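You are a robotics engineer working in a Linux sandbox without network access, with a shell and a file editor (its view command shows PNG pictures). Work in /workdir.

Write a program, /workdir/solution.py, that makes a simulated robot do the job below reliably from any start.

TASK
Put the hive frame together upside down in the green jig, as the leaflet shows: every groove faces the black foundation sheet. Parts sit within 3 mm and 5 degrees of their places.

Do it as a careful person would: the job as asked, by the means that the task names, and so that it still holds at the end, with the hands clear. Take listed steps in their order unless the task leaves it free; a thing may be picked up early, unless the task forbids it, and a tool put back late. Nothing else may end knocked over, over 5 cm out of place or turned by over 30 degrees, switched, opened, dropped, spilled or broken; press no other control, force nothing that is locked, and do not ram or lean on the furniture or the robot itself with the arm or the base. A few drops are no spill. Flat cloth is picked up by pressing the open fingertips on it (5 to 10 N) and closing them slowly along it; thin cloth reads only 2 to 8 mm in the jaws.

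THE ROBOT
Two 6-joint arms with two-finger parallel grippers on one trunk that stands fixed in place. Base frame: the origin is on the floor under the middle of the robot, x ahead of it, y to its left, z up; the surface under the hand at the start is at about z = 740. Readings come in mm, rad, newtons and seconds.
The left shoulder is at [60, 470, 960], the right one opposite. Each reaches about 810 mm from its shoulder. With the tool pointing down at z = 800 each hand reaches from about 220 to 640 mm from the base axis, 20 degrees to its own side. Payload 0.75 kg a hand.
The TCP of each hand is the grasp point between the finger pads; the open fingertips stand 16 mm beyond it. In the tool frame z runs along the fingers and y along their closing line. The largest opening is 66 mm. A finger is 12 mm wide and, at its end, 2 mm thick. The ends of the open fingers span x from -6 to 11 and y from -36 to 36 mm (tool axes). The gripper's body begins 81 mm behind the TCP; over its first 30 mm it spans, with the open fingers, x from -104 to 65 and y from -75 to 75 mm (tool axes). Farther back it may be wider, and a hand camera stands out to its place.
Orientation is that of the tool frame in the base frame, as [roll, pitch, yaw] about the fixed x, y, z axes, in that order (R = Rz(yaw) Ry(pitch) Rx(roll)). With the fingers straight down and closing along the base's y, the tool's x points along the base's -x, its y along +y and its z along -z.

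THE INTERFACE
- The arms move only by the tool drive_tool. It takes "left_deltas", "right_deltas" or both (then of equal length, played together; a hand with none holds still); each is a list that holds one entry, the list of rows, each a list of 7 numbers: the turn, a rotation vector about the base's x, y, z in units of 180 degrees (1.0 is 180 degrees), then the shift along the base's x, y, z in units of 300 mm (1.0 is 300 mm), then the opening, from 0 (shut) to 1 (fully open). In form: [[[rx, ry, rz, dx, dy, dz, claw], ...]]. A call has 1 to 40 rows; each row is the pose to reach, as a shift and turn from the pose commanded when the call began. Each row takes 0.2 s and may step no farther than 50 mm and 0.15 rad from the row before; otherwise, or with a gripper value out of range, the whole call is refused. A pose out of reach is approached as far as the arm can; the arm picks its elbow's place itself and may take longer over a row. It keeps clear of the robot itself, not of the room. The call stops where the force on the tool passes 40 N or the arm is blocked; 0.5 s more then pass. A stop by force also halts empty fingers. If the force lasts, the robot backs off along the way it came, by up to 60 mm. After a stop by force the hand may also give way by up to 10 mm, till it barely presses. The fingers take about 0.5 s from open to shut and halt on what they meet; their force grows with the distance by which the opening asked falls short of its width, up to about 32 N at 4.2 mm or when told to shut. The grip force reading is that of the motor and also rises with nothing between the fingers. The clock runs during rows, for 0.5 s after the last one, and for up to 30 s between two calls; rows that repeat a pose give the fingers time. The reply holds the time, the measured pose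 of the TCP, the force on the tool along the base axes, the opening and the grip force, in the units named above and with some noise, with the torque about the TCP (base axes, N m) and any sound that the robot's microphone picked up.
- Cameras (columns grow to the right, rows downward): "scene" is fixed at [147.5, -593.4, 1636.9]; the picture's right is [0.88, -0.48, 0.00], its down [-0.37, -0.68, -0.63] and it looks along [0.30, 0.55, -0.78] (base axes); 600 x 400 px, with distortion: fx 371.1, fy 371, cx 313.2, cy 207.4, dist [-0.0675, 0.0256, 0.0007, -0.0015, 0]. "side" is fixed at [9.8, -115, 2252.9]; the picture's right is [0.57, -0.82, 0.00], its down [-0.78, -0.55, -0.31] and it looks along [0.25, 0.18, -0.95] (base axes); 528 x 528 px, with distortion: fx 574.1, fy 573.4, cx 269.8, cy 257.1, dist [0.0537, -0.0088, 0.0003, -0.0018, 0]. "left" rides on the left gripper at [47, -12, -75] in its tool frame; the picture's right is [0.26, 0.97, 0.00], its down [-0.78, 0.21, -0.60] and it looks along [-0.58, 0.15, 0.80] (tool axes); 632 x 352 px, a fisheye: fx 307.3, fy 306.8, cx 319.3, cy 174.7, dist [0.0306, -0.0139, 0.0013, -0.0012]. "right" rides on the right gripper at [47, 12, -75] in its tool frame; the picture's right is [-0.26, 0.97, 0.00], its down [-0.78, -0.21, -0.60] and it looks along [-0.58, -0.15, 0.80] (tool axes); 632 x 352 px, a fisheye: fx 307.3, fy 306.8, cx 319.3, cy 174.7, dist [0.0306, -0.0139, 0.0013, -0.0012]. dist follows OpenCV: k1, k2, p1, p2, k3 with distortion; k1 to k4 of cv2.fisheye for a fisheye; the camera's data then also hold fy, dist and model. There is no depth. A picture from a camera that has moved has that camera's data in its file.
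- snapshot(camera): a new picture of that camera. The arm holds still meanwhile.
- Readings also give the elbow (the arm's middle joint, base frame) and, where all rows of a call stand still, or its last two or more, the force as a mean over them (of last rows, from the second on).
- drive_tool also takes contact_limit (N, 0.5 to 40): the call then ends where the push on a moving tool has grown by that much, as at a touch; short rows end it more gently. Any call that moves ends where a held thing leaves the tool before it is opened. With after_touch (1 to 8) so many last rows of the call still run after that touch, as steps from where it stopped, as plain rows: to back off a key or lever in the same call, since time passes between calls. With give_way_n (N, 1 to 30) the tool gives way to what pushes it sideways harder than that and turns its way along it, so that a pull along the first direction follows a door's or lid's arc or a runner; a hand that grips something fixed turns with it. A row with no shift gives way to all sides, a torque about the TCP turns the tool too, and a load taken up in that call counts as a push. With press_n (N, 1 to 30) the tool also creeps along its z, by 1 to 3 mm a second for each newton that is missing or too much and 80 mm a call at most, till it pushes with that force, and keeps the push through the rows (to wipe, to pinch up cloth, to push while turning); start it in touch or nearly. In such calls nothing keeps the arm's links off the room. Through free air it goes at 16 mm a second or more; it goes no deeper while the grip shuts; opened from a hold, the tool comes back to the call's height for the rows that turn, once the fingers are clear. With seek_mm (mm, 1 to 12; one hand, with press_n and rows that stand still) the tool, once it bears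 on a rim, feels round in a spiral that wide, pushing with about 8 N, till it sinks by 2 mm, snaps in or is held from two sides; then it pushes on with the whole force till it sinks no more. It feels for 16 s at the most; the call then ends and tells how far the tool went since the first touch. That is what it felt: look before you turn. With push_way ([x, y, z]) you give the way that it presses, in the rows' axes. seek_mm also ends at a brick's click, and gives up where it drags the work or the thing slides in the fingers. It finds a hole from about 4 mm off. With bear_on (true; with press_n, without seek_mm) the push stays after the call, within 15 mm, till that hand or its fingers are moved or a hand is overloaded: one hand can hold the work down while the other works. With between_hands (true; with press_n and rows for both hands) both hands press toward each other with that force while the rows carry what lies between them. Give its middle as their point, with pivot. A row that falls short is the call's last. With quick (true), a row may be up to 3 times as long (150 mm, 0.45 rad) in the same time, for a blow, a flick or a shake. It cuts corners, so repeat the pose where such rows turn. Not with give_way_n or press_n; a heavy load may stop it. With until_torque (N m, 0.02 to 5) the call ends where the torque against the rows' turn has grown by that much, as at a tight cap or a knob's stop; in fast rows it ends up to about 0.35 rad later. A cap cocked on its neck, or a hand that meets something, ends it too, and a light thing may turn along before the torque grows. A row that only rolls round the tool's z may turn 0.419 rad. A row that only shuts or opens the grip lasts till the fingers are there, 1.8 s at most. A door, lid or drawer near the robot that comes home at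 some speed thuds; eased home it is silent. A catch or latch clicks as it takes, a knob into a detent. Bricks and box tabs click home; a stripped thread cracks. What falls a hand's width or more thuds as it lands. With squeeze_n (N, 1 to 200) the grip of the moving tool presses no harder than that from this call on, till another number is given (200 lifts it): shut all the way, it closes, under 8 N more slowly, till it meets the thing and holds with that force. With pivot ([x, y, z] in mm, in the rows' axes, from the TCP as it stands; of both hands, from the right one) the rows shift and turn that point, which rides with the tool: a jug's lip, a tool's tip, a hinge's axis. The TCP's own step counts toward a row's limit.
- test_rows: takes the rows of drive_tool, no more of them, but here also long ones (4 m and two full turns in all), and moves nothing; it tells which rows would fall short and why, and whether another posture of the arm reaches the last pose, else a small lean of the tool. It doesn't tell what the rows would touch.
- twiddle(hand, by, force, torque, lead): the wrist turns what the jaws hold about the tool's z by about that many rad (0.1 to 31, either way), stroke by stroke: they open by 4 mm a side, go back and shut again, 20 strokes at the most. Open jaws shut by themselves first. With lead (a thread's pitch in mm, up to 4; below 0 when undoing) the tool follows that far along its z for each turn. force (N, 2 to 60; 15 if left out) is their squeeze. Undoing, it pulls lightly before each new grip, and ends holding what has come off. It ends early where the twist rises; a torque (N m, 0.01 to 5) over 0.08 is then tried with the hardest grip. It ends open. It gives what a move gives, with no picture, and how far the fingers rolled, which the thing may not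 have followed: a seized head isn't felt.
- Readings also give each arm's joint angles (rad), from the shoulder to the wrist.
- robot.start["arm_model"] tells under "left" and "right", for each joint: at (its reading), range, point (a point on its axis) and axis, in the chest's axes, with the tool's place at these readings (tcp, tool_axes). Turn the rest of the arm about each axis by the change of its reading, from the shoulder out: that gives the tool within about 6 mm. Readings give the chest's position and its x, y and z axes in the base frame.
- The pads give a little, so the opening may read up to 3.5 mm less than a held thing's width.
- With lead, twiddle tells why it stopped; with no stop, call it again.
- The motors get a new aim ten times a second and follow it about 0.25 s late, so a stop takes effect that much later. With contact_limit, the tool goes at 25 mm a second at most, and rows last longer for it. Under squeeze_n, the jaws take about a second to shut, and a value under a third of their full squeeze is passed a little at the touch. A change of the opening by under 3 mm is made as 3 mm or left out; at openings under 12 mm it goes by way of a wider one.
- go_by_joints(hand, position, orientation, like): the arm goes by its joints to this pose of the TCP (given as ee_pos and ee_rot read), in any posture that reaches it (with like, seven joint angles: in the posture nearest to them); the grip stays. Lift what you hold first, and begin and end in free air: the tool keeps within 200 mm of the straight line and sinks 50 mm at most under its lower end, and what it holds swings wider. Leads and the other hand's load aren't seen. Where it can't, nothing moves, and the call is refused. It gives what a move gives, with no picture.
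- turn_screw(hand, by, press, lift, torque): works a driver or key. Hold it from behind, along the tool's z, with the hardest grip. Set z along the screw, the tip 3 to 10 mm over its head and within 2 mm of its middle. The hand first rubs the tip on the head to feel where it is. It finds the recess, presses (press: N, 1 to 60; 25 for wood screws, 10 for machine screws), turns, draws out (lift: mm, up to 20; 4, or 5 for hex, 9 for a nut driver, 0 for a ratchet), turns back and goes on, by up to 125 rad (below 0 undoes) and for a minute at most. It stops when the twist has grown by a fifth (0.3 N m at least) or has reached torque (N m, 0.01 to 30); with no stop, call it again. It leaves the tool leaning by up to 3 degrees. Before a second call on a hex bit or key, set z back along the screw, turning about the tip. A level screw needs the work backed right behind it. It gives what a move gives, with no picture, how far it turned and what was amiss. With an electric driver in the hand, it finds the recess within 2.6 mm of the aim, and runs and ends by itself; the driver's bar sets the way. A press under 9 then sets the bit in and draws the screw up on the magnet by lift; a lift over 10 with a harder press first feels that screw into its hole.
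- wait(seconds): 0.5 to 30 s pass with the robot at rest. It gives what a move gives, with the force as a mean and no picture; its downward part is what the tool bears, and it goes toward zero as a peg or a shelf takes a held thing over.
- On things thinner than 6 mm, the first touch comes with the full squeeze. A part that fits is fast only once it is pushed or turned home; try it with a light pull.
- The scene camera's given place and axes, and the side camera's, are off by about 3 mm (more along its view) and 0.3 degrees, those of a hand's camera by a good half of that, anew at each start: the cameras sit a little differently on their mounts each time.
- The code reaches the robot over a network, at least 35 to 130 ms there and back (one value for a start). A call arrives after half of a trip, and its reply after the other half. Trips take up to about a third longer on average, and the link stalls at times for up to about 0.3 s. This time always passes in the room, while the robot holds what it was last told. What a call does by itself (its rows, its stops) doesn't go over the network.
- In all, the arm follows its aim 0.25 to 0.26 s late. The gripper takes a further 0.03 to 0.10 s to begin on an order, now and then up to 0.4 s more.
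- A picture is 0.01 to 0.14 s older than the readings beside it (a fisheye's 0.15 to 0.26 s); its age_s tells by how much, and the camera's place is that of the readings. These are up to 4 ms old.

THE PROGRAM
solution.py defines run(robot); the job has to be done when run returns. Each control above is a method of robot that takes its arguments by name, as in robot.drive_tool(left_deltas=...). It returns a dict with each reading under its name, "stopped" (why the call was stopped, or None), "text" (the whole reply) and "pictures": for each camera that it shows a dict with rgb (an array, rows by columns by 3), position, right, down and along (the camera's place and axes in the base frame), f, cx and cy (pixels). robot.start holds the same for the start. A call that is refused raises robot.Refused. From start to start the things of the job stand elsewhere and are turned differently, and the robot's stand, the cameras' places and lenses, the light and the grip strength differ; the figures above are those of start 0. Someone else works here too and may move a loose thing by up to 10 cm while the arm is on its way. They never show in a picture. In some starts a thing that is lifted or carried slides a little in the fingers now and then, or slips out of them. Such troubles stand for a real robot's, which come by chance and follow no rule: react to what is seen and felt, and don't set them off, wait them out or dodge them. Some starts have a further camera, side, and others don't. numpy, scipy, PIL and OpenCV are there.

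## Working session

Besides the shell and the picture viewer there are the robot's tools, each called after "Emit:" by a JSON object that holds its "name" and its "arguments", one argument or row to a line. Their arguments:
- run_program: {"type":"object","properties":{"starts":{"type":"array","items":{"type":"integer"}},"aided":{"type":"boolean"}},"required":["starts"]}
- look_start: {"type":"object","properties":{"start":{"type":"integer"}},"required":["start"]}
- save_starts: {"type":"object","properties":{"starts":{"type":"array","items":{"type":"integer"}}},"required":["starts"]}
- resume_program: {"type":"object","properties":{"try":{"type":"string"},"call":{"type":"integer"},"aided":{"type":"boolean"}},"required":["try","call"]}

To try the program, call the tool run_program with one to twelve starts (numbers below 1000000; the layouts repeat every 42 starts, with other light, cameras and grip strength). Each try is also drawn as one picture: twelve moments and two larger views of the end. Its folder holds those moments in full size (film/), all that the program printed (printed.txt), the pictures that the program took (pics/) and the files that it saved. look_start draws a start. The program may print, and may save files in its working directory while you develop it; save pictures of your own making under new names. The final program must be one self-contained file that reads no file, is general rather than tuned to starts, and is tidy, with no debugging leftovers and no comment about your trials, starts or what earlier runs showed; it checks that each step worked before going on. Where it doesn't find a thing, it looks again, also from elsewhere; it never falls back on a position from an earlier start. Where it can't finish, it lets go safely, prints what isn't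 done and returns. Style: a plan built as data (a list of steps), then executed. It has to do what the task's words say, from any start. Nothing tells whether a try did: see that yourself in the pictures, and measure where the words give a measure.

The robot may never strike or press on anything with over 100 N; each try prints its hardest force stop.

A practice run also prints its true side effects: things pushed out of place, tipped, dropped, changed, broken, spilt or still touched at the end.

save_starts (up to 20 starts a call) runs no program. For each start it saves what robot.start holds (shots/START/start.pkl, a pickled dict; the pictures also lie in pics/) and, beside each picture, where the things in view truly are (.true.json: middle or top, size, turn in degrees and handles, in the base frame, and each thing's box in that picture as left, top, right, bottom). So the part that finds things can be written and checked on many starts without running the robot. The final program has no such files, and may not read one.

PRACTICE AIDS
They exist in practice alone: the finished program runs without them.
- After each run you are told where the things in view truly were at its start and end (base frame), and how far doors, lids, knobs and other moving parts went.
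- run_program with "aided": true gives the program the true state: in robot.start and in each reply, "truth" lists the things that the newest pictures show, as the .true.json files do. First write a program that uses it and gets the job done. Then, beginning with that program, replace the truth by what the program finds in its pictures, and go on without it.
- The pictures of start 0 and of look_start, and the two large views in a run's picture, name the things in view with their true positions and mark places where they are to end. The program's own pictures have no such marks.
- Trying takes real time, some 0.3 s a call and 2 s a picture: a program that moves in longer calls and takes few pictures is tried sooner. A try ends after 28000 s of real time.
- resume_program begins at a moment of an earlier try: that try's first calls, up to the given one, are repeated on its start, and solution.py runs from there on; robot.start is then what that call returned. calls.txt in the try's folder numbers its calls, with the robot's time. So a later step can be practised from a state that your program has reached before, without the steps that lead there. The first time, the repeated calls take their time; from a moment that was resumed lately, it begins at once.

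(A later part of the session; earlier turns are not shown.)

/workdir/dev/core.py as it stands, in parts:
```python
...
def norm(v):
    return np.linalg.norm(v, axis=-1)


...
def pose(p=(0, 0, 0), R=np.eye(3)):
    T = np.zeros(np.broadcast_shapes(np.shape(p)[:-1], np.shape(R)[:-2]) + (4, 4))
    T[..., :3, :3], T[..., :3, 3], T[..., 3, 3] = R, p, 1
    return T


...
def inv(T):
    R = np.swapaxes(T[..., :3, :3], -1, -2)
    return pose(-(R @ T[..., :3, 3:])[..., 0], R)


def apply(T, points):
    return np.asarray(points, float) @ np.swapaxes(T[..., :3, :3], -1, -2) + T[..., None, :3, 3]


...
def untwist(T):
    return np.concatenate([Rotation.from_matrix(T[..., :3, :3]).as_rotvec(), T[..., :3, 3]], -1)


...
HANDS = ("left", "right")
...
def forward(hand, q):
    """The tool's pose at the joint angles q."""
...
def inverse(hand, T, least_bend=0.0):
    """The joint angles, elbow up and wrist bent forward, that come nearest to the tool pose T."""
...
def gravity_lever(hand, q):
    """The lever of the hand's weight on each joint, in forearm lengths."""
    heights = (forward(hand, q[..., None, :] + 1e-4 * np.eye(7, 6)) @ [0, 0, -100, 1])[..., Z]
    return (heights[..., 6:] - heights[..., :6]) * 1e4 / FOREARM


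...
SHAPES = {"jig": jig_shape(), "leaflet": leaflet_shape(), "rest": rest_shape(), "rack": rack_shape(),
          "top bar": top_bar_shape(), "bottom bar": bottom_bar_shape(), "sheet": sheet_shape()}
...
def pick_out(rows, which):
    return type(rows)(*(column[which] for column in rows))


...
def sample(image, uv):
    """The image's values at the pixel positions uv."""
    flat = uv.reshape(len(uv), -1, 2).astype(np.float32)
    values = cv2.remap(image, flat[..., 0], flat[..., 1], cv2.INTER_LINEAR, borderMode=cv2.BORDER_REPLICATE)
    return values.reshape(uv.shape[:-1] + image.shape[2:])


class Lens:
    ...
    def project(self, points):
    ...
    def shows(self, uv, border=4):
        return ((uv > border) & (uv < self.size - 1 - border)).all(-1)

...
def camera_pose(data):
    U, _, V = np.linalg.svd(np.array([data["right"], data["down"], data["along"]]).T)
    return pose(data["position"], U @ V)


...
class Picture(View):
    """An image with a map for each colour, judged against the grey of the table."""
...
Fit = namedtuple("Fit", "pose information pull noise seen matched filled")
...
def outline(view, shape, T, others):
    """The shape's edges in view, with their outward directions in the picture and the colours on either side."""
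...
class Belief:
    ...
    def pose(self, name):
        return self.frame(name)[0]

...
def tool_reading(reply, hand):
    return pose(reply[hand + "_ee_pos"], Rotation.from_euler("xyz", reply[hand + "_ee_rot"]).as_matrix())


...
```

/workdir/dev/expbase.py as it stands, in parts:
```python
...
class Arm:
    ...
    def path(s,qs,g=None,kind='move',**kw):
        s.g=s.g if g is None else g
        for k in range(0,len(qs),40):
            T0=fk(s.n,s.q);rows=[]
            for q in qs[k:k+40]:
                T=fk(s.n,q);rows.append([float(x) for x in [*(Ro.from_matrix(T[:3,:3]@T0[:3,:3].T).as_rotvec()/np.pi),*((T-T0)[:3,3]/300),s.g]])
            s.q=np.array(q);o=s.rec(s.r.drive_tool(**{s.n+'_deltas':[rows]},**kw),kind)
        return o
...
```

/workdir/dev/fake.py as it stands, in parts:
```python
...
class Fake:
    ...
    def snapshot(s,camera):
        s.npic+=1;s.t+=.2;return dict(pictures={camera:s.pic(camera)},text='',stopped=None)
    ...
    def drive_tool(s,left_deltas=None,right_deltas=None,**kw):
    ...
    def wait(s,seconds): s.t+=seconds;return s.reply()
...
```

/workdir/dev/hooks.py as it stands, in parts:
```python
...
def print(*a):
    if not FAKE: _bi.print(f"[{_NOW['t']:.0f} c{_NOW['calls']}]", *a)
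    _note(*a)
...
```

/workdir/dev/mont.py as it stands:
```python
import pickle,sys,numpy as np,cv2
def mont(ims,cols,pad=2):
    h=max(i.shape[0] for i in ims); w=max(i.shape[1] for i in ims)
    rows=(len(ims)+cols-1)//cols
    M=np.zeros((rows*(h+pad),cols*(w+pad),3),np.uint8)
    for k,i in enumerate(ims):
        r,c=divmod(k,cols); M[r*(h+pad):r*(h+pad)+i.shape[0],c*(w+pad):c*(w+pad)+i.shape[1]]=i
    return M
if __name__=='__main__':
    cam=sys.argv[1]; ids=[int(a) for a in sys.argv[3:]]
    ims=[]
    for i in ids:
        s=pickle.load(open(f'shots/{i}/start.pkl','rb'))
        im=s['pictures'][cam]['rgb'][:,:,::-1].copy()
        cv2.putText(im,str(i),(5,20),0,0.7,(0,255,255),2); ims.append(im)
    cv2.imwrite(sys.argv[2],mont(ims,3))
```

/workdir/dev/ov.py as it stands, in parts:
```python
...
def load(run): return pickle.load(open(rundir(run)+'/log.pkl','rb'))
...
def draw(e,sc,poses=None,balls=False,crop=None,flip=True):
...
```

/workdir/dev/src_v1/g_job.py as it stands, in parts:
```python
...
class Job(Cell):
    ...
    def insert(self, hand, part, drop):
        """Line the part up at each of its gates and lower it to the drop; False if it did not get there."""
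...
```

```bash
cd /workdir; grep -n "" runs/037_start668/trace.txt | sed -n '/locate sheet/,/c300\]/p' | grep -v "jig: \|top bar: \|end bar" | cut -c1-200 | head -130
```

```text
275:[ 477.4 c225] locate sheet
276:[ 477.4 c225]   inspect left sheet
278:[ 481.6 c227]       #68 left sheet: True n180 m0.99 f0.97 s2 moved [0.5 0.4 0.1] g1.0
279:[ 481.6 c227]       #68 left rack: True n208 m0.94 f0.99 s0 moved [-0.7  0.3  0.6] g1.0
280:[ 481.6 c227]     inspect -> True (0.4s cpu)
281:[ 481.6 c227] choose_grasp sheet
282:[ 481.6 c227]   choose_grasp -> (left, G(p=[-82.  -0.  93.] z=[-0.2  0.  -1. ] x=[-1.   0.   0.2] w=3.0 c=2.13)) (6.9s cpu)
283:[ 481.6 c227] close_in left sheet G(p=[-82.  -0.  93.] z=[-0.2  0.  -1. ] x=[-1.   0.   0.2] w=3.0 c=2.13) 0.0
285:[ 495.6 c229]     #69 left sheet: False n161 m0.09 f0.53 s0 moved [0. 0. 0.] g1.0
286:[ 495.6 c229]     #69 left rack: True n247 m0.67 f0.90 s4 | n242 m0.81 f0.91 s1 moved [2.7 0.5 0.6] g1.0
287:Trying to slide in the sheet: the sheet is not where it was.
288:[ 495.6 c229] locate sheet
289:[ 495.6 c229]   inspect left sheet
290:[ 501.9 c231]       #70 left sheet: True n214 m0.93 f0.97 s1 moved [ 0.5 -0.3  0.1] g1.0
291:[ 501.9 c231]       #70 left rack: True n154 m0.94 f1.00 s11 moved [ 1.9 -1.2 -0.8] g1.0
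292:[ 501.9 c231]     inspect -> True (0.4s cpu)
293:[ 501.9 c231] choose_grasp sheet
294:[ 501.9 c231]   choose_grasp -> (left, G(p=[-82.  -0.  93.] z=[-0.2  0.  -1. ] x=[-1.   0.   0.2] w=3.0 c=2.19)) (7.5s cpu)
295:[ 501.9 c231] close_in left sheet G(p=[-82.  -0.  93.] z=[-0.2  0.  -1. ] x=[-1.   0.   0.2] w=3.0 c=2.19) 0.0
297:[ 515.9 c233]     #71 left sheet: False n160 m0.13 f0.38 s0 moved [0. 0. 0.] g1.0
298:[ 515.9 c233]     #71 left rack: True n248 m0.71 f0.82 s1 | n161 m0.98 f0.99 s0 moved [0.6 0.1 0.2] g1.0
299:Trying to slide in the sheet: the sheet is not where it was.
300:[ 515.9 c233] locate sheet
301:[ 515.9 c233]   inspect left sheet
305:[ 518.4 c235]       #72 left sheet: False n190 m0.07 f0.79 s0 | n219 m0.10 f0.79 s0 | n170 m0.39 f0.75 s2 moved [0. 0. 0.] g1.0
306:[ 518.4 c235]       #72 left rack: None n128 m0.41 f0.60 s1 | n142 m0.35 f0.58 s0 | n123 m0.54 f0.60 s4 moved [0. 0. 0.] g1.0
307:[ 518.4 c235]     inspect -> False (0.9s cpu)
308:[ 518.4 c235]   rediscover sheet
309:[ 518.4 c235]     back_off left
310:[ 522.8 c236]     back_off right
311:[ 526.6 c237]     park right
315:[ 550.8 c247]     find_group rack list
316:[ 550.8 c247]       find_group -> False (2.0s cpu)
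317:[ 550.8 c247]     confirm sheet T[628.8 313.7 749.2] list
319:[ 570.9 c251]       inspect left sheet
324:[ 579.5 c253]           #80 left sheet: None n198 m0.34 f0.47 s1 moved [0. 0. 0.] g0.0
325:[ 579.5 c253]           #80 left rack: True n169 m0.95 f1.00 s7 moved [1.2 1.3 0. ] g1.0
329:[ 582.6 c255]           #81 left sheet: True n149 m0.99 f0.99 s0 moved [ 0.6 -0.1  0.1] g0.0
330:[ 582.6 c255]           #81 left rack: True n137 m0.94 f1.00 s2 moved [0.8 0.3 0.1] g1.0
331:[ 582.6 c255]         inspect -> True (1.3s cpu)
332:[ 582.6 c255]       confirm -> True (1.9s cpu)
333:[ 582.6 c255] choose_grasp sheet
334:[ 582.6 c255]   choose_grasp -> (left, G(p=[-82.  -0.  93.] z=[-0.2  0.  -1. ] x=[-1.   0.   0.2] w=3.0 c=2.02)) (7.6s cpu)
335:[ 582.6 c255] close_in left sheet G(p=[-82.  -0.  93.] z=[-0.2  0.  -1. ] x=[-1.   0.   0.2] w=3.0 c=2.02) 0.0
337:[ 598.6 c257]     #82 left sheet: False n156 m0.16 f0.40 s0 moved [0. 0. 0.] g0.0
338:[ 598.6 c257]     #82 left rack: True n246 m0.80 f0.91 s2 moved [-0.1 -0.2 -0.1] g1.0
339:Trying to slide in the sheet: the sheet is not where it was.
340:[ 598.6 c257] locate sheet
341:[ 598.6 c257]   inspect left sheet
342:[ 604.9 c259]       #83 left sheet: True n145 m0.97 f0.99 s2 moved [ 0.5 -0.4  0.3] g0.0
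343:[ 604.9 c259]       #83 left rack: True n186 m0.88 f1.00 s4 moved [-0.4 -0.8 -0.3] g1.0
344:[ 604.9 c259]     inspect -> True (0.5s cpu)
345:[ 604.9 c259] choose_grasp sheet
346:[ 604.9 c259]   choose_grasp -> (left, G(p=[-82.  -0.  93.] z=[-0.2  0.  -1. ] x=[-1.   0.   0.2] w=3.0 c=2.12)) (8.0s cpu)
347:[ 604.9 c259] close_in left sheet G(p=[-82.  -0.  93.] z=[-0.2  0.  -1. ] x=[-1.   0.   0.2] w=3.0 c=2.12) 0.0
349:[ 618.8 c261]     #84 left sheet: False n114 m0.03 f0.48 s0 moved [0. 0. 0.] g0.0
350:[ 618.8 c261]     #84 left rack: True n245 m0.46 f0.87 s1 | n235 m0.64 f0.99 s6 | n237 m0.63 f0.98 s1 moved [6.8 1.  0.7] g1.0
351:Trying to slide in the sheet: the sheet is not where it was.
352:[ 618.8 c261] locate sheet
353:[ 618.8 c261]   inspect left sheet
355:[ 622.0 c263]       #85 left sheet: False n170 m0.00 f0.86 s0 | n185 m0.09 f0.90 s3 | n177 m0.60 f0.92 s3 moved [0. 0. 0.] g0.0
356:[ 622.0 c263]       #85 left rack: False n90 m0.21 f0.74 s1 | n87 m0.22 f0.74 s0 | n84 m0.48 f0.75 s5 moved [0. 0. 0.] g1.0
357:[ 622.0 c263]     inspect -> False (0.7s cpu)
358:[ 622.0 c263]   rediscover sheet
359:[ 622.0 c263]     back_off left
360:[ 626.3 c264]     park right
364:[ 640.8 c273]     find_group rack list
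365:[ 640.8 c273]       find_group -> False (2.1s cpu)
366:[ 640.8 c273]     confirm sheet T[631.2 312.3 747.1] list
369:[ 667.5 c278]       inspect left sheet
373:[ 674.3 c280]           #93 left sheet: True n175 m0.93 f0.98 s0 moved [0.5 1.  1.5] g0.0
374:[ 674.3 c280]           #93 left rack: True n107 m0.62 f1.00 s0 | n88 m0.94 f1.00 s5 moved [ 5.   3.8 -2.2] g1.0
375:[ 674.3 c280]         inspect -> True (0.6s cpu)
376:[ 674.3 c280]       confirm -> True (1.3s cpu)
377:[ 674.3 c280] choose_grasp sheet
378:[ 674.3 c280]   choose_grasp -> (left, G(p=[-82.  -0.  93.] z=[-0.2  0.  -1. ] x=[-1.   0.   0.2] w=3.0 c=2.07)) (8.4s cpu)
379:[ 674.3 c280] close_in left sheet G(p=[-82.  -0.  93.] z=[-0.2  0.  -1. ] x=[-1.   0.   0.2] w=3.0 c=2.07) 0.0
381:[ 690.6 c282]     #94 left sheet: False n155 m0.17 f0.40 s0 moved [0. 0. 0.] g0.0
382:[ 690.6 c282]     #94 left rack: True n181 m0.88 f0.99 s2 moved [ 0.7 -0.4 -0.1] g1.0
383:Trying to slide in the sheet: the sheet is not where it was.
384:[ 690.6 c282] locate sheet
385:[ 690.6 c282]   inspect left sheet
387:[ 693.1 c284]       #95 left sheet: True n205 m0.00 f0.90 s0 | n202 m0.01 f0.89 s0 | n135 m0.85 f0.97 s11 moved [-11.8 -22.5 -19.2] g0.0
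388:[ 693.1 c284]       #95 left rack: True n69 m0.17 f0.98 s0 | n69 m0.13 f0.97 s1 | n47 m0.73 f0.93 s6 moved [-22.5  -1.7 -10. ] g1.0
389:[ 693.1 c284]     inspect -> True (0.7s cpu)
390:[ 693.1 c284] choose_grasp sheet
391:[ 693.1 c284]   choose_grasp -> (left, G(p=[ -2.  -0. 129.] z=[ 0.8  0.  -0.6] x=[0.6 0.  0.8] w=3.0 c=0.37)) (8.4s cpu)
392:[ 693.1 c284] close_in left sheet G(p=[ -2.  -0. 129.] z=[ 0.8  0.  -0.6] x=[0.6 0.  0.8] w=3.0 c=0.37) 0.0
394:[ 708.9 c286]     #96 left sheet: False n158 m0.04 f0.60 s0 moved [0. 0. 0.] g0.0
395:[ 708.9 c286]     #96 left rack: True n284 m0.11 f0.62 s5 | n238 m0.57 f0.61 s13 | n235 m0.92 f0.95 s6 moved [-22.8   3.2  -5.9] g1.0
396:Trying to slide in the sheet: the sheet is not where it was.
397:[ 708.9 c286] locate sheet
398:[ 708.9 c286]   inspect left sheet
403:[ 713.1 c288]       #97 left sheet: True n196 m0.05 f0.83 s1 | n196 m0.05 f0.83 s0 | n159 m0.77 f0.87 s9 moved [  3.4 -30.   -1.1] g0.0
404:[ 713.1 c288]       #97 left rack: True n259 m0.80 f0.99 s1 moved [0.1 0.2 0.2] g1.0
405:[ 713.1 c288]     inspect -> True (0.8s cpu)
406:[ 713.1 c288] choose_grasp sheet
407:[ 713.1 c288]   choose_grasp -> (left, G(p=[-82.  -0.  93.] z=[-0.2  0.  -1. ] x=[-1.   0.   0.2] w=3.0 c=2.11)) (8.1s cpu)
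408:[ 713.1 c288] close_in left sheet G(p=[-82.  -0.  93.] z=[-0.2  0.  -1. ] x=[-1.   0.   0.2] w=3.0 c=2.11) 0.0
410:[ 729.8 c290]     #98 left sheet: None n159 m0.47 f0.64 s12 moved [0. 0. 0.] g0.0
411:[ 729.8 c290]     #98 left rack: True n178 m0.91 f0.99 s2 moved [0.6 0.1 0.4] g1.0
412:[ 743.1 c297]   creep left True q3 0.64 turn [-0.1  0.2  0.1] (-0.6 -5.6 30) (-0.3 -4.5 26) (-1.3 -1.6 17) (-1.8 -1.5 12) (2.3 -2.4 10) (-1.6 0.2 -2)
413:[ 743.1 c297]   grip left sheet 3.0 0.0
414:[ 744.5 c298]     grip -> True (0.0s cpu)
415:[ 746.9 c300]   #99 left rack: True n164 m0.86 f0.99 s2 moved [1.9 0.5 0.5] g1.0
```

```bash
cd /workdir; python3 dev/ov.py 37_668 a.png 1 3 68 69 70 71 72 84 85 95 96; python3 - <<'E'
import pickle
M=pickle.load(open('/workdir/runs/037_start668/mov.pkl','rb'))
last={}
for m in M:
    if 220<=m['call']<=300:
        tr=m.get('truth') or m.get('read',{}).get('truth')
        for t in tr or []:
            if 'sheet' in t['name'] or 'parts rack' in t['name']:
                s=(t['name'],t['centre'],t.get('yaw'),t.get('tilt'))
                if last.get(t['name'])!=s: print(m['call'],s); last[t['name']]=s
E
```

```text
220 ('foundation sheet', [637.0, 311.0, 820.0], -101.0, 0)
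220 ('frame parts rack', [603.0, 318.0, 761.0], -101.0, 0)
298 ('foundation sheet', [635.0, 311.0, 821.0], -101.0, 1)
298 ('frame parts rack', [602.0, 319.0, 761.0], -101.0, 0)
299 ('foundation sheet', [633.0, 311.0, 872.0], -101.0, 0)
299 ('frame parts rack', [601.0, 319.0, 761.0], -100.0, 0)
300 ('foundation sheet', [633.0, 311.0, 873.0], -101.0, 0)
```

View /workdir/view/a.png

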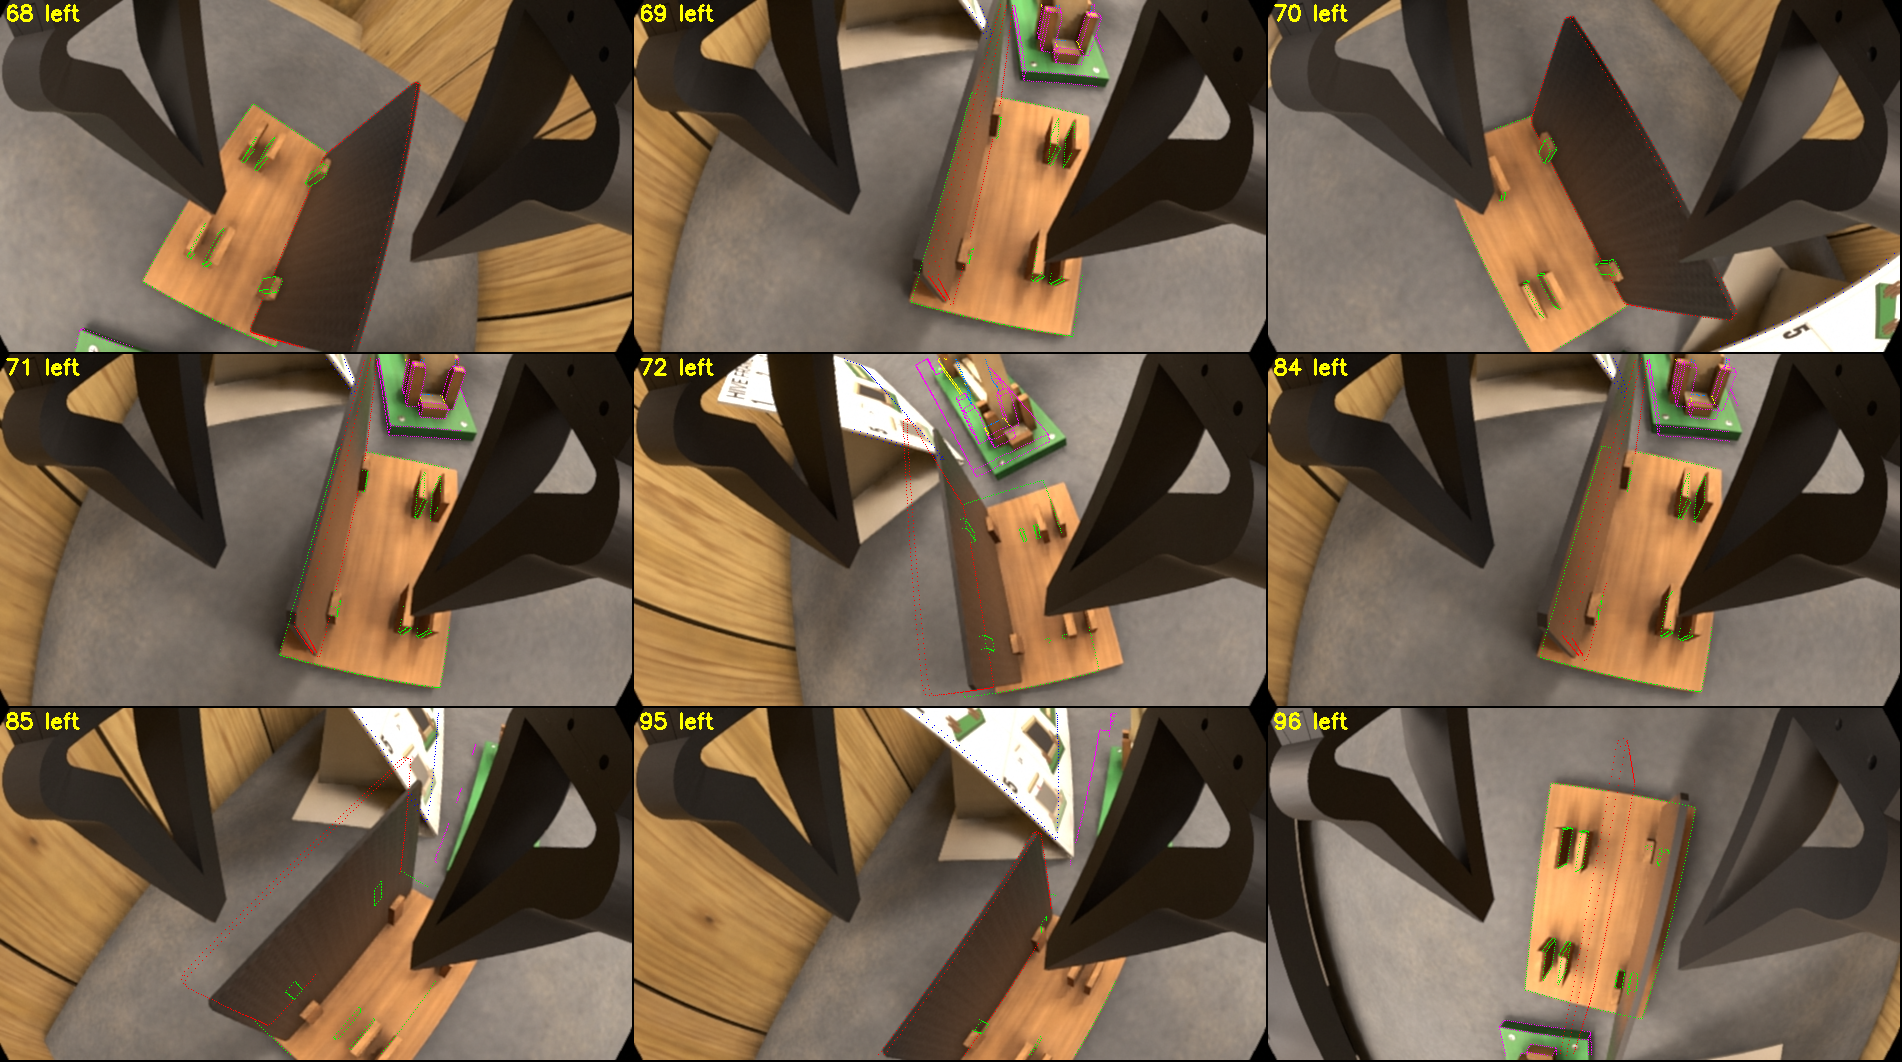

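```bash
cd /workdir; python3 - <<'E'
import pickle,sys
sys.path.insert(0,'dev')
from core import *
np.set_printoptions(precision=3,suppress=True,linewidth=200)
M=pickle.load(open('/workdir/runs/037_start668/mov.pkl','rb'))
L=pickle.load(open('/workdir/runs/037_start668/log.pkl','rb'))
for m in M:
    if 225<=m['call']<=236 or 258<=m['call']<=264 or 281<=m['call']<=290:
        if 'read' in m:
            r=m['read']; print(m['call'],m['name'],len(m['args'].get('left_deltas',[[]])[0]),r['t'],np.array(r['left_joint angles']),np.array(r['left_ee_pos']),r['left_wrist_force'],r['left_moment'])
        else:
            for i,e in enumerate(L):
                if e['call']==m['call']: print('   pic',i,e['cam'],e['joints']['left'],'lever',gravity_lever('left',e['joints']['left']),'age',e['data'].get('age_s'))
E
```

```text
   pic 67 left [0.732 0.673 1.205 0.221 0.599 2.796] lever [ 0.     1.938  1.16  -0.039  0.199  0.   ] age 0.253
226 drive_tool 16 481.6 [ 0.41   0.372  0.     1.6   -0.113  0.597  1.92 ] [568.7 263.  933.6] [13.5, -4.8, -1.2] [0.0, 0.28, 0.08]
   pic 68 left [ 0.411  0.369  1.605 -0.119  0.593  1.926] lever [0.    1.647 1.101 0.02  0.179 0.   ] age 0.241
228 drive_tool 31 495.6 [ 0.201  1.035  0.     0.433 -0.15   1.618 -1.613] [651.5 380.2 895.8] [-19.7, 4.5, -1.7] [-0.18, -0.24, -0.03]
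   pic 69 left [ 0.203  1.039  0.425 -0.15   1.624 -1.611] lever [0.    1.974 1.012 0.049 0.018 0.   ] age 0.257
230 drive_tool 26 501.9 [0.122 0.604 0.    1.171 0.471 1.285 0.564] [578.8 318.8 934. ] [13.7, -1.3, -2.0] [0.14, -0.28, 0.08]
   pic 70 left [0.122 0.603 1.174 0.472 1.281 0.563] lever [ 0.     1.744  1.014 -0.142  0.018  0.   ] age 0.257
232 drive_tool 28 515.9 [ 0.197  1.016  0.     0.463 -0.148  1.597 -1.613] [652.3 381.4 897.6] [-20.5, 4.2, -1.9] [0.05, -0.31, -0.02]
   pic 71 left [ 0.201  1.021  0.453 -0.15   1.604 -1.612] lever [0.    1.972 1.016 0.049 0.021 0.   ] age 0.243
234 drive_tool 7 518.4 [ 0.211  0.445  0.     1.353 -0.117  0.925 -1.881] [608.1 371.3 955.8] [15.5, -4.4, 0.4] [-0.01, 0.25, 0.05]
   pic 72 left [ 0.215  0.446  1.352 -0.12   0.929 -1.877] lever [0.    1.719 1.109 0.031 0.133 0.   ] age 0.26
236 drive_tool 16 522.8 [ 0.213  0.419  0.     1.016 -0.098  1.281 -1.93 ] [ 607.5  370.9 1069.1] [-14.6, 3.6, -5.7] [-0.02, -0.3, 0.01]
258 drive_tool 26 604.9 [-0.108  0.775  0.     1.126  0.766  1.391 -0.159] [595.7 391.  889.7] [3.3, -0.5, 3.3] [0.05, 0.18, -0.24]
   pic 83 left [-0.108  0.776  1.127  0.768  1.389 -0.161] lever [ 0.     1.767  0.925 -0.215 -0.066  0.   ] age 0.255
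260 drive_tool 25 618.8 [ 0.201  1.051  0.     0.403 -0.145  1.632 -1.613] [652.5 378.8 895.2] [-18.9, 4.2, -1.6] [-0.16, -0.28, -0.04]
   pic 84 left [ 0.204  1.054  0.395 -0.146  1.637 -1.61 ] lever [0.    1.978 1.01  0.048 0.018 0.   ] age 0.261
262 drive_tool 10 622.0 [ 0.253  0.656  0.     1.014 -0.134  1.353 -1.047] [601.2 356.7 934.6] [17.4, -5.0, 0.2] [-0.03, 0.21, 0.01]
   pic 85 left [ 0.256  0.659  1.01  -0.134  1.357 -1.043] lever [0.    1.803 1.034 0.043 0.038 0.   ] age 0.242
264 drive_tool 16 626.3 [ 0.255  0.724  0.     0.524 -0.136  1.766 -1.108] [ 601.9  356.5 1044.3] [-18.6, 6.2, -8.3] [-0.15, -0.24, -0.06]
281 drive_tool 34 690.6 [ 0.201  1.019  0.     0.463 -0.145  1.602 -1.613] [650.7 379.5 896.1] [-19.6, 3.5, -1.0] [-0.14, -0.24, -0.01]
   pic 94 left [ 0.203  1.026  0.447 -0.146  1.613 -1.612] lever [0.    1.972 1.013 0.048 0.019 0.   ] age 0.25
283 drive_tool 7 693.1 [ 0.339  0.501  0.     1.168 -0.258  1.248 -1.005] [585.3 335.8 977. ] [16.0, -5.4, 1.4] [0.0, 0.28, 0.03]
   pic 95 left [ 0.341  0.503  1.163 -0.257  1.253 -1.005] lever [0.    1.726 1.07  0.08  0.07  0.   ] age 0.237
285 drive_tool 31 708.9 [-0.099  1.052  0.     0.564  0.873  1.726  1.314] [625.5 374.9 918.1] [-21.8, -2.6, -0.2] [0.17, -0.2, 0.19]
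   pic 96 left [-0.101  1.043  0.583  0.87   1.718  1.306] lever [ 0.     1.902  0.938 -0.251 -0.049  0.   ] age 0.258
287 drive_tool 14 713.1 [-0.024  0.848  0.     0.852  0.658  1.216  2.176] [674.3 371.1 918.8] [16.8, 0.7, 1.4] [0.1, 0.26, -0.2]
   pic 97 left [-0.024  0.841  0.868  0.656  1.207  2.173] lever [ 0.     1.951  1.074 -0.188  0.05   0.   ] age 0.262
289 drive_tool 37 729.8 [ 0.199  1.044  0.     0.456 -0.143  1.606 -1.613] [649.4 380.7 883. ] [23.1, -4.5, 0.4] [-0.03, 0.28, 0.03]
   pic 98 left [ 0.201  1.05   0.444 -0.144  1.615 -1.612] lever [0.    1.974 1.008 0.048 0.011 0.   ] age 0.246
```

```bash
cd /workdir; cat > dev/lag.py <<'E'
import pickle,sys
sys.path.insert(0,'dev')
from core import *
from ov import draw
from mont import mont
L=pickle.load(open('/workdir/runs/037_start668/log.pkl','rb'))
ims=[]
for i in (72,85,95):
    e,p=L[i],L[i-1]
    q1,q0=e['joints']['left'],p['joints']['left']
    mount=inv(forward('left',q1))@camera_pose(e['data'])
    for f in (0.1,0.2,0.3):
        D=inv(forward('left',q1+(q0-q1)*f)@mount)@forward('left',q1)@mount
        im=draw(e,1,{n:D@v[0] for n,v in e['before'].items()})
        cv2.putText(im,f"{i} f={f}",(5,20),0,0.7,(0,255,255),2);ims.append(im)
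cv2.imwrite('view/a.png',mont(ims,3))
E
python3 dev/lag.py
```

```text
(no output)
```

View /workdir/view/a.png

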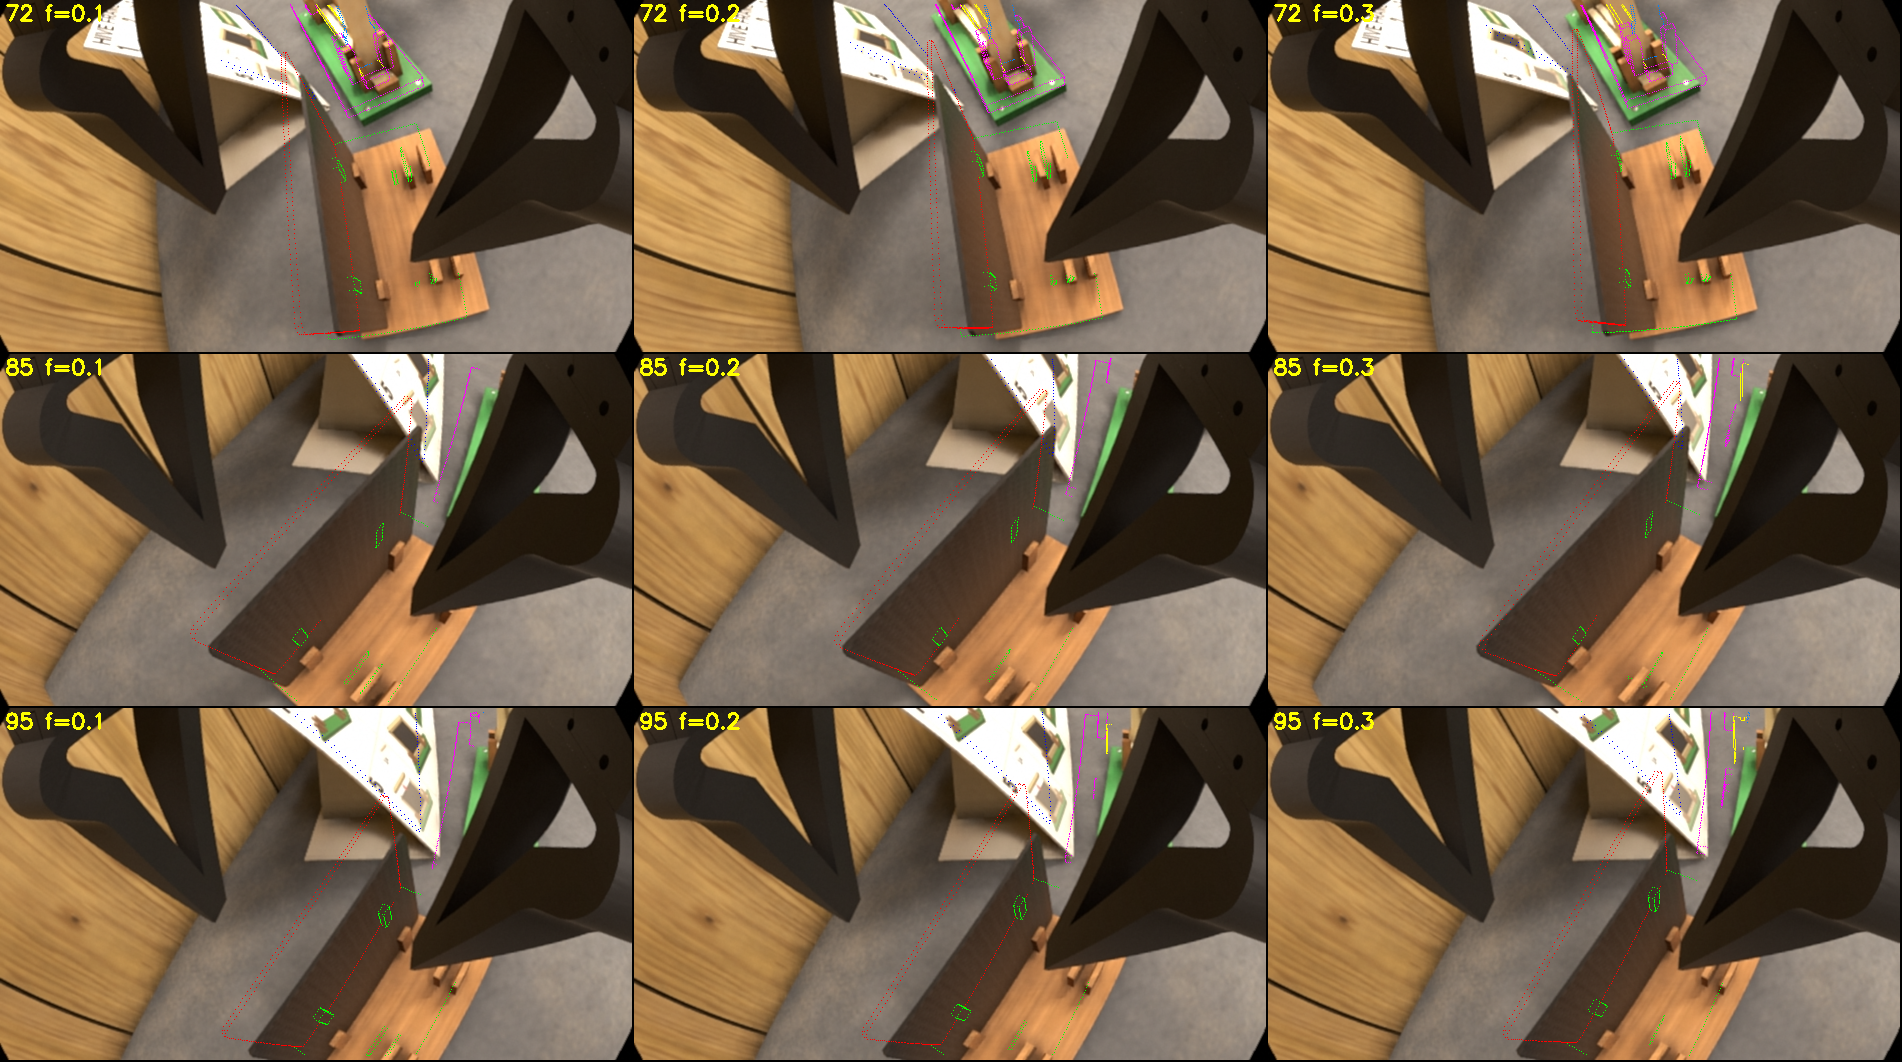

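```bash
cd /workdir; cat > dev/lag2.py <<'E'
import pickle,sys
sys.path.insert(0,'dev')
from core import *
np.set_printoptions(precision=3,suppress=True,linewidth=200)
L=pickle.load(open('/workdir/runs/037_start668/log.pkl','rb'))
rng=np.random.default_rng(0)
for i in (72,85,95):
    e=L[i]
    q1=e['joints']['left']
    mount=inv(forward('left',q1))@camera_pose(e['data'])
    pic=Picture(e['data'],e['eye'],e['balls'],e['grey'])
    poses={n:v[0] for n,v in e['before'].items()}
    names=['sheet','rack','jig']
    rims={}
    def score(dq,blur):
        D=inv(forward('left',q1+dq)@mount)@forward('left',q1)@mount
        maps=MAPS[blur]; s=0
        for n in names:
            rim=rims[n]
            if len(rim.points)==0: continue
            uv=pic.lens.project(apply(D@poses[n],rim.points))
            c=sample(maps,uv-(1.5+blur)*rim.outward)-sample(maps,uv+(1.5+blur)*rim.outward)
            s+=(c[np.arange(len(uv)),rim.colour]*pic.lens.shows(uv)).mean()
        return s
    MAPS={b:cv2.GaussianBlur(pic.maps,(0,0),b) for b in (1,2,4)}
    for n in names:
        o=outline(pic,SHAPES[n],poses[n],[(SHAPES[m],poses[m]) for m in poses if m!=n]); rims[n]=pick_out(o,~o.crease)
    for j in range(6):
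        ds=np.arange(-0.25,0.25,0.004); sc=[score(np.eye(6)[j]*d,2) for d in ds]
        print(i,j,round(ds[np.argmax(sc)],3),round(max(sc),2))
    from scipy.optimize import differential_evolution
    r=differential_evolution(lambda d:-score(d,2)+3*(d@d),[(-0.15,0.15)]*6,seed=0,maxiter=60,popsize=20)
    print('all',r.x,score(r.x,2))
E
python3 dev/lag2.py
```

```text
72 0 -0.046 0.29
72 1 -0.082 0.68
72 2 -0.046 1.39
72 3 -0.002 0.27
72 4 -0.054 0.96
72 5 0.074 0.6
all [ 0.007 -0.022 -0.023 -0.013 -0.018  0.007] 1.4743946
85 0 -0.034 0.73
85 1 -0.05 1.07
85 2 -0.034 1.2
85 3 -0.238 0.25
85 4 -0.042 1.16
85 5 0.05 0.66
all [ 0.008 -0.01  -0.041 -0.013  0.018  0.006] 1.3423482
95 0 -0.05 0.4
95 1 -0.074 0.82
95 2 -0.05 1.37
95 3 -0.058 0.07
95 4 -0.062 0.9
95 5 0.058 0.48
all [-0.015  0.004 -0.064  0.022  0.01  -0.022] 1.4296966
```

```bash
cd /workdir; cat > dev/lag3.py <<'E'
import pickle,sys,glob
sys.path.insert(0,'dev')
from core import *
np.set_printoptions(precision=3,suppress=True,linewidth=200)
rows=[]
for d in sorted(glob.glob('runs/037_*')+glob.glob('runs/036_*')):
    L=pickle.load(open(d+'/log.pkl','rb')); M=pickle.load(open(d+'/mov.pkl','rb'))
    mv={m['call']:m for m in M if 'read' in m}
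    for i,e in enumerate(L):
        h=e['cam']
        m=mv.get(e['call']-1)
        if h not in HANDS or not m or m['name']!='drive_tool' or h+'_deltas' not in m['args']: continue
        R=np.array(m['args'][h+'_deltas'][0])
        if len(R)<4: continue
        q1=e['joints'][h]; T1=forward(h,q1)
        # commanded poses relative to the last
        def P(r): return pose(r[3:6]*300,Rotation.from_rotvec(r[:3]*np.pi).as_matrix())
        def back(r):
            Rl=Rotation.from_rotvec(r[:3]*np.pi).as_matrix()@Rotation.from_rotvec(R[-1][:3]*np.pi).as_matrix().T
            return pose(T1[:3,3]+(r[3:6]-R[-1][3:6])*300,Rl@T1[:3,:3])
        v=(inverse(h,back(R[-2]))-inverse(h,back(R[-4])))/2
        mount=inv(T1)@camera_pose(e['data'])
        for n,r,fs in e['fits']:
            if n not in('jig','rack') or not fs or fs[0] is None or i<12: continue
            ok=[f for f in fs if f]
            f=Fit(*ok[-1][0])
            B=e['before'][n][0]
            if f.seen<100: continue
            def direction(dq):
                D=inv(forward(h,q1+1e-4*dq)@mount)@T1@mount
                return untwist(inv(B)@D@B)*1e4
            dd=untwist(inv(B)@f.pose); H=f.information
            a=direction(np.eye(6)[2])
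            rows.append((d[5:],i,n,r,len(R),v,(a@H@dd)/(a@H@a),f.matched,q1))
            break
pickle.dump(rows,open('/tmp/lag.pkl','wb'))
v3=np.array([r[5][2] for r in rows]); de=np.array([r[6] for r in rows]); mt=np.array([r[7] for r in rows])
for lo,hi in zip([-1,-.1,-.06,-.03,-.01,.01,.03,.05,.07,.1],[-.1,-.06,-.03,-.01,.01,.03,.05,.07,.1,1]):
    k=(v3>=lo)&(v3<hi)
    if k.sum(): print(lo,hi,k.sum(),'median',np.median(de[k]).round(4),'rms',np.sqrt((de[k]**2).mean()).round(4),'m',mt[k].mean().round(2),'bad',(mt[k]<0.55).sum())
for r in rows:
    if r[7]<0.55 or abs(r[6])>0.008: print(r[:5],r[5],round(r[6],4),round(r[7],2))
E
python3 dev/lag3.py
```

```text
-0.1 -0.06 21 median -0.0001 rms 0.0076 m 0.83 bad 1
-0.06 -0.03 79 median 0.0002 rms 0.0023 m 0.85 bad 1
-0.03 -0.01 226 median 0.0002 rms 0.0016 m 0.86 bad 2
-0.01 0.01 685 median 0.0 rms 0.0032 m 0.86 bad 2
0.01 0.03 272 median -0.0002 rms 0.0016 m 0.85 bad 2
0.03 0.05 49 median -0.0003 rms 0.0016 m 0.85 bad 0
0.05 0.07 7 median -0.0002 rms 0.0008 m 0.86 bad 0
0.07 0.1 2 median -0.001 rms 0.0013 m 0.89 bad 0
0.1 1 1 median -0.0002 rms 0.0002 m 0.02 bad 1
('036_start100', 69, 'jig', False, 19) [-0.028  0.003  0.009  0.033  0.013  0.016] -0.0006 0.04
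('036_start102', 31, 'rack', True, 16) [ 0.006  0.004  0.018 -0.026 -0.007 -0.027] -0.0106 0.81
('036_start102', 64, 'jig', True, 13) [-0.005  0.046 -0.099 -0.055  0.059  0.012] 0.0112 0.51
('036_start371', 47, 'rack', None, 36) [ 0.     0.029 -0.008 -0.006  0.003  0.021] -0.0079 0.5
('037_start630', 16, 'jig', None, 21) [ 0.012  0.026 -0.018  0.003 -0.014  0.005] -0.0014 0.53
('037_start630', 90, 'jig', True, 19) [-0.008 -0.005  0.022  0.02  -0.013 -0.076] -0.0002 0.5
('037_start631', 30, 'rack', True, 16) [-0.009 -0.006  0.002  0.026  0.024  0.031] -0.008 0.84
('037_start632', 15, 'jig', True, 25) [ 0.017  0.04  -0.036  0.015 -0.004 -0.029] -0.0123 0.86
('037_start632', 19, 'jig', True, 17) [ 0.    -0.001 -0.003  0.001 -0.013  0.064] -0.0082 0.82
('037_start633', 26, 'jig', None, 20) [ 0.014  0.021 -0.041 -0.024  0.014  0.026] -0.0006 0.53
('037_start662', 13, 'jig', True, 24) [ 0.009  0.051 -0.062  0.003  0.002  0.012] 0.0325 0.57
('037_start668', 72, 'jig', False, 7) [ 0.002 -0.072  0.116  0.002 -0.087 -0.032] -0.0002 0.02
('037_start668', 84, 'jig', False, 25) [ 0.013  0.005 -0.015 -0.018  0.008 -0.044] 0.0086 0.27
('037_start668', 96, 'rack', True, 31) [-0.009  0.013 -0.008  0.007  0.013  0.049] 0.074 0.92
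('037_start668', 97, 'jig', None, 14) [-0.     0.007  0.02   0.004 -0.022 -0.016] -0.004 0.49
```

```bash
cd /workdir; cat > dev/lag4.py <<'E'
import pickle,sys,glob
sys.path.insert(0,'dev')
from core import *
np.set_printoptions(precision=3,suppress=True,linewidth=200)
out=[]
for d in sorted(glob.glob('runs/037_*')+glob.glob('runs/036_*')):
    L=pickle.load(open(d+'/log.pkl','rb')); M=pickle.load(open(d+'/mov.pkl','rb'))
    mv={m['call']:m for m in M if 'read' in m}
    for i,e in enumerate(L):
        h=e['cam']
        m=mv.get(e['call']-1)
        if h not in HANDS or not m or m['name']!='drive_tool' or h+'_deltas' not in m['args']: continue
        T0=tool_reading(m['read'],h); T1=forward(h,e['joints'][h])
        dq=e['joints'][h]-inverse(h,T0)
        out.append((norm((T1-T0)[:3,3]),norm(untwist(inv(T0)@T1)[:3]),d[5:],i,dq,e['joints'][h][2]))
        if d.endswith('668') and i in (68,69,70,71,72,84,85,94,95,96,98) or d.endswith('036_start100') and i==69: print(out[-1])
a=np.array([o[:2] for o in out]); print(np.percentile(a,[50,90,99,100],axis=0))
for o in sorted(out,key=lambda o:-o[0])[:15]: print(o)
E
python3 dev/lag4.py
```

```text
(np.float64(0.6017397857172911), np.float64(0.0022131792894438626), '036_start100', 69, array([-0.001, -0.001, -0.001, -0.   ,  0.001, -0.001]), np.float64(1.9526490236459226))
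(np.float64(0.6286957814305212), np.float64(0.0030034335630544223), '037_start668', 68, array([ 0.001, -0.003,  0.005, -0.003, -0.005,  0.002]), np.float64(1.6050071615810384))
(np.float64(1.3912061683554917), np.float64(0.003925524050327329), '037_start668', 69, array([ 0.003,  0.01 , -0.019, -0.002,  0.013,  0.001]), np.float64(0.42547695043302536))
(np.float64(0.6724855387211833), np.float64(0.0019071394027038852), '037_start668', 70, array([-0.   ,  0.001, -0.   ,  0.002, -0.002, -0.001]), np.float64(1.17352931075005))
(np.float64(1.4628842114769578), np.float64(0.004194056888724216), '037_start668', 71, array([ 0.003,  0.007, -0.013, -0.002,  0.011,  0.001]), np.float64(0.45317440124907615))
(np.float64(1.3653670961119193), np.float64(0.0037444021672097096), '037_start668', 72, array([ 0.004,  0.001, -0.002, -0.005,  0.004,  0.005]), np.float64(1.3516371618277145))
(np.float64(1.8728079846918873), np.float64(0.0026838503503683548), '037_start668', 84, array([ 0.003,  0.008, -0.016, -0.   ,  0.011,  0.001]), np.float64(0.3953192611094788))
(np.float64(1.312138634217065), np.float64(0.001873299636045566), '037_start668', 85, array([ 0.002,  0.003, -0.005,  0.001,  0.004,  0.002]), np.float64(1.009522493621335))
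(np.float64(1.6887918204540764), np.float64(0.0021726680071757123), '037_start668', 94, array([ 0.003,  0.007, -0.015, -0.001,  0.01 ,  0.002]), np.float64(0.44669153768946784))
(np.float64(1.2688652611820275), np.float64(0.001939028078214311), '037_start668', 95, array([ 0.002,  0.002, -0.004,  0.   ,  0.004,  0.001]), np.float64(1.1632368268581748))
(np.float64(0.8675224465849458), np.float64(0.0029250667066819864), '037_start668', 96, array([-0.001, -0.01 ,  0.021, -0.002, -0.009, -0.01 ]), np.float64(0.5831727967872928))
(np.float64(1.763300436572856), np.float64(0.003066687399694763), '037_start668', 98, array([ 0.004,  0.005, -0.01 , -0.002,  0.007,  0.002]), np.float64(0.44364682398955224))
[[0.863 0.002]
 [1.495 0.003]
 [1.93  0.005]
 [2.483 0.005]]
(np.float64(2.482918700930367), np.float64(0.0030843664357448693), '036_start371', 46, array([-0.002, -0.005, -0.001, -0.001, -0.003, -0.003]), np.float64(1.7696201660125483))
(np.float64(2.4478231002505693), np.float64(0.0013008943116189278), '036_start104', 62, array([ 0.004, -0.002,  0.009, -0.021, -0.006,  0.023]), np.float64(0.6778731345283832))
(np.float64(2.3672139229122044), np.float64(0.002505496311415928), '037_start668', 99, array([ 0.003,  0.001, -0.008, -0.   ,  0.005,  0.002]), np.float64(0.43871122822387076))
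(np.float64(2.2929575011642225), np.float64(0.0029212952224583325), '036_start104', 17, array([ 0.003, -0.004,  0.008,  0.003, -0.005,  0.001]), np.float64(1.1367011078542797))
(np.float64(2.2044832790810296), np.float64(0.004212108601959716), '036_start371', 18, array([-0.002,  0.008, -0.01 ,  0.   ,  0.007, -0.   ]), np.float64(0.5807055666203781))
(np.float64(2.1803226833722817), np.float64(0.003380859010146988), '036_start125', 88, array([ 0.005, -0.001,  0.   , -0.006,  0.001,  0.006]), np.float64(0.885804675058801))
(np.float64(2.1777539705146842), np.float64(0.003380063221814743), '036_start125', 28, array([ 0.004,  0.004, -0.005, -0.001,  0.007,  0.001]), np.float64(0.9416845209896859))
(np.float64(2.160247507273383), np.float64(0.002529614461884362), '036_start104', 96, array([ 0.003, -0.004,  0.009, -0.001, -0.005,  0.006]), np.float64(1.1364154193779257))
(np.float64(2.091798185834433), np.float64(0.003746252062092242), '036_start125', 39, array([ 0.004,  0.004, -0.005,  0.006,  0.006, -0.006]), np.float64(1.2551301255168839))
(np.float64(2.0889857089894757), np.float64(0.002933578609397417), '036_start125', 99, array([ 0.003,  0.006, -0.009,  0.003,  0.004, -0.005]), np.float64(1.1093961014211975))
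(np.float64(2.0733753715488072), np.float64(0.001576731179636681), '036_start497', 55, array([ 0.002, -0.004,  0.009,  0.004, -0.002, -0.005]), np.float64(1.0948587540832324))
(np.float64(2.07297574472899), np.float64(0.002686616988040583), '036_start104', 78, array([ 0.002, -0.006,  0.013,  0.005, -0.004, -0.005]), np.float64(0.9506525900325756))
(np.float64(2.0653711446923633), np.float64(0.0014184209337178239), '036_start104', 100, array([ 0.002, -0.01 ,  0.021,  0.013, -0.002, -0.016]), np.float64(0.6943743356667983))
(np.float64(2.053122164059594), np.float64(0.002344299925294197), '036_start104', 54, array([ 0.003, -0.002,  0.008, -0.006, -0.004,  0.01 ]), np.float64(0.7253213120643838))
(np.float64(2.003700578380444), np.float64(0.004716284254117481), '036_start125', 6, array([ 0.   , -0.009,  0.014, -0.003, -0.005, -0.006]), np.float64(1.2870486226605937))
```

```bash
cd /workdir; python3 - <<'E'
import pickle
M=pickle.load(open('runs/037_start668/mov.pkl','rb'))
m=[m for m in M if m['call']==234][0]
open('solution.py','w').write(f'''
def run(robot):
    r = robot.drive_tool(left_deltas={m['args']['left_deltas']!r})
    print(r["text"])
    for k in range(3):
        s = robot.snapshot(camera="left")
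        print(s["pictures"]["left"]["position"], s["pictures"]["left"]["along"])
    robot.wait(seconds=1)
    s = robot.snapshot(camera="left")
    print(s["pictures"]["left"]["position"], s["pictures"]["left"]["along"])
''')
E
sed -n 230,237p runs/037_start668/calls.txt | cut -c1-150
```

```text
230 501.9 s drive_tool
231 502.0 s snapshot
232 515.9 s drive_tool
233 515.9 s snapshot
234 518.4 s drive_tool
235 518.4 s snapshot
236 522.8 s drive_tool
237 526.6 s drive_tool
```

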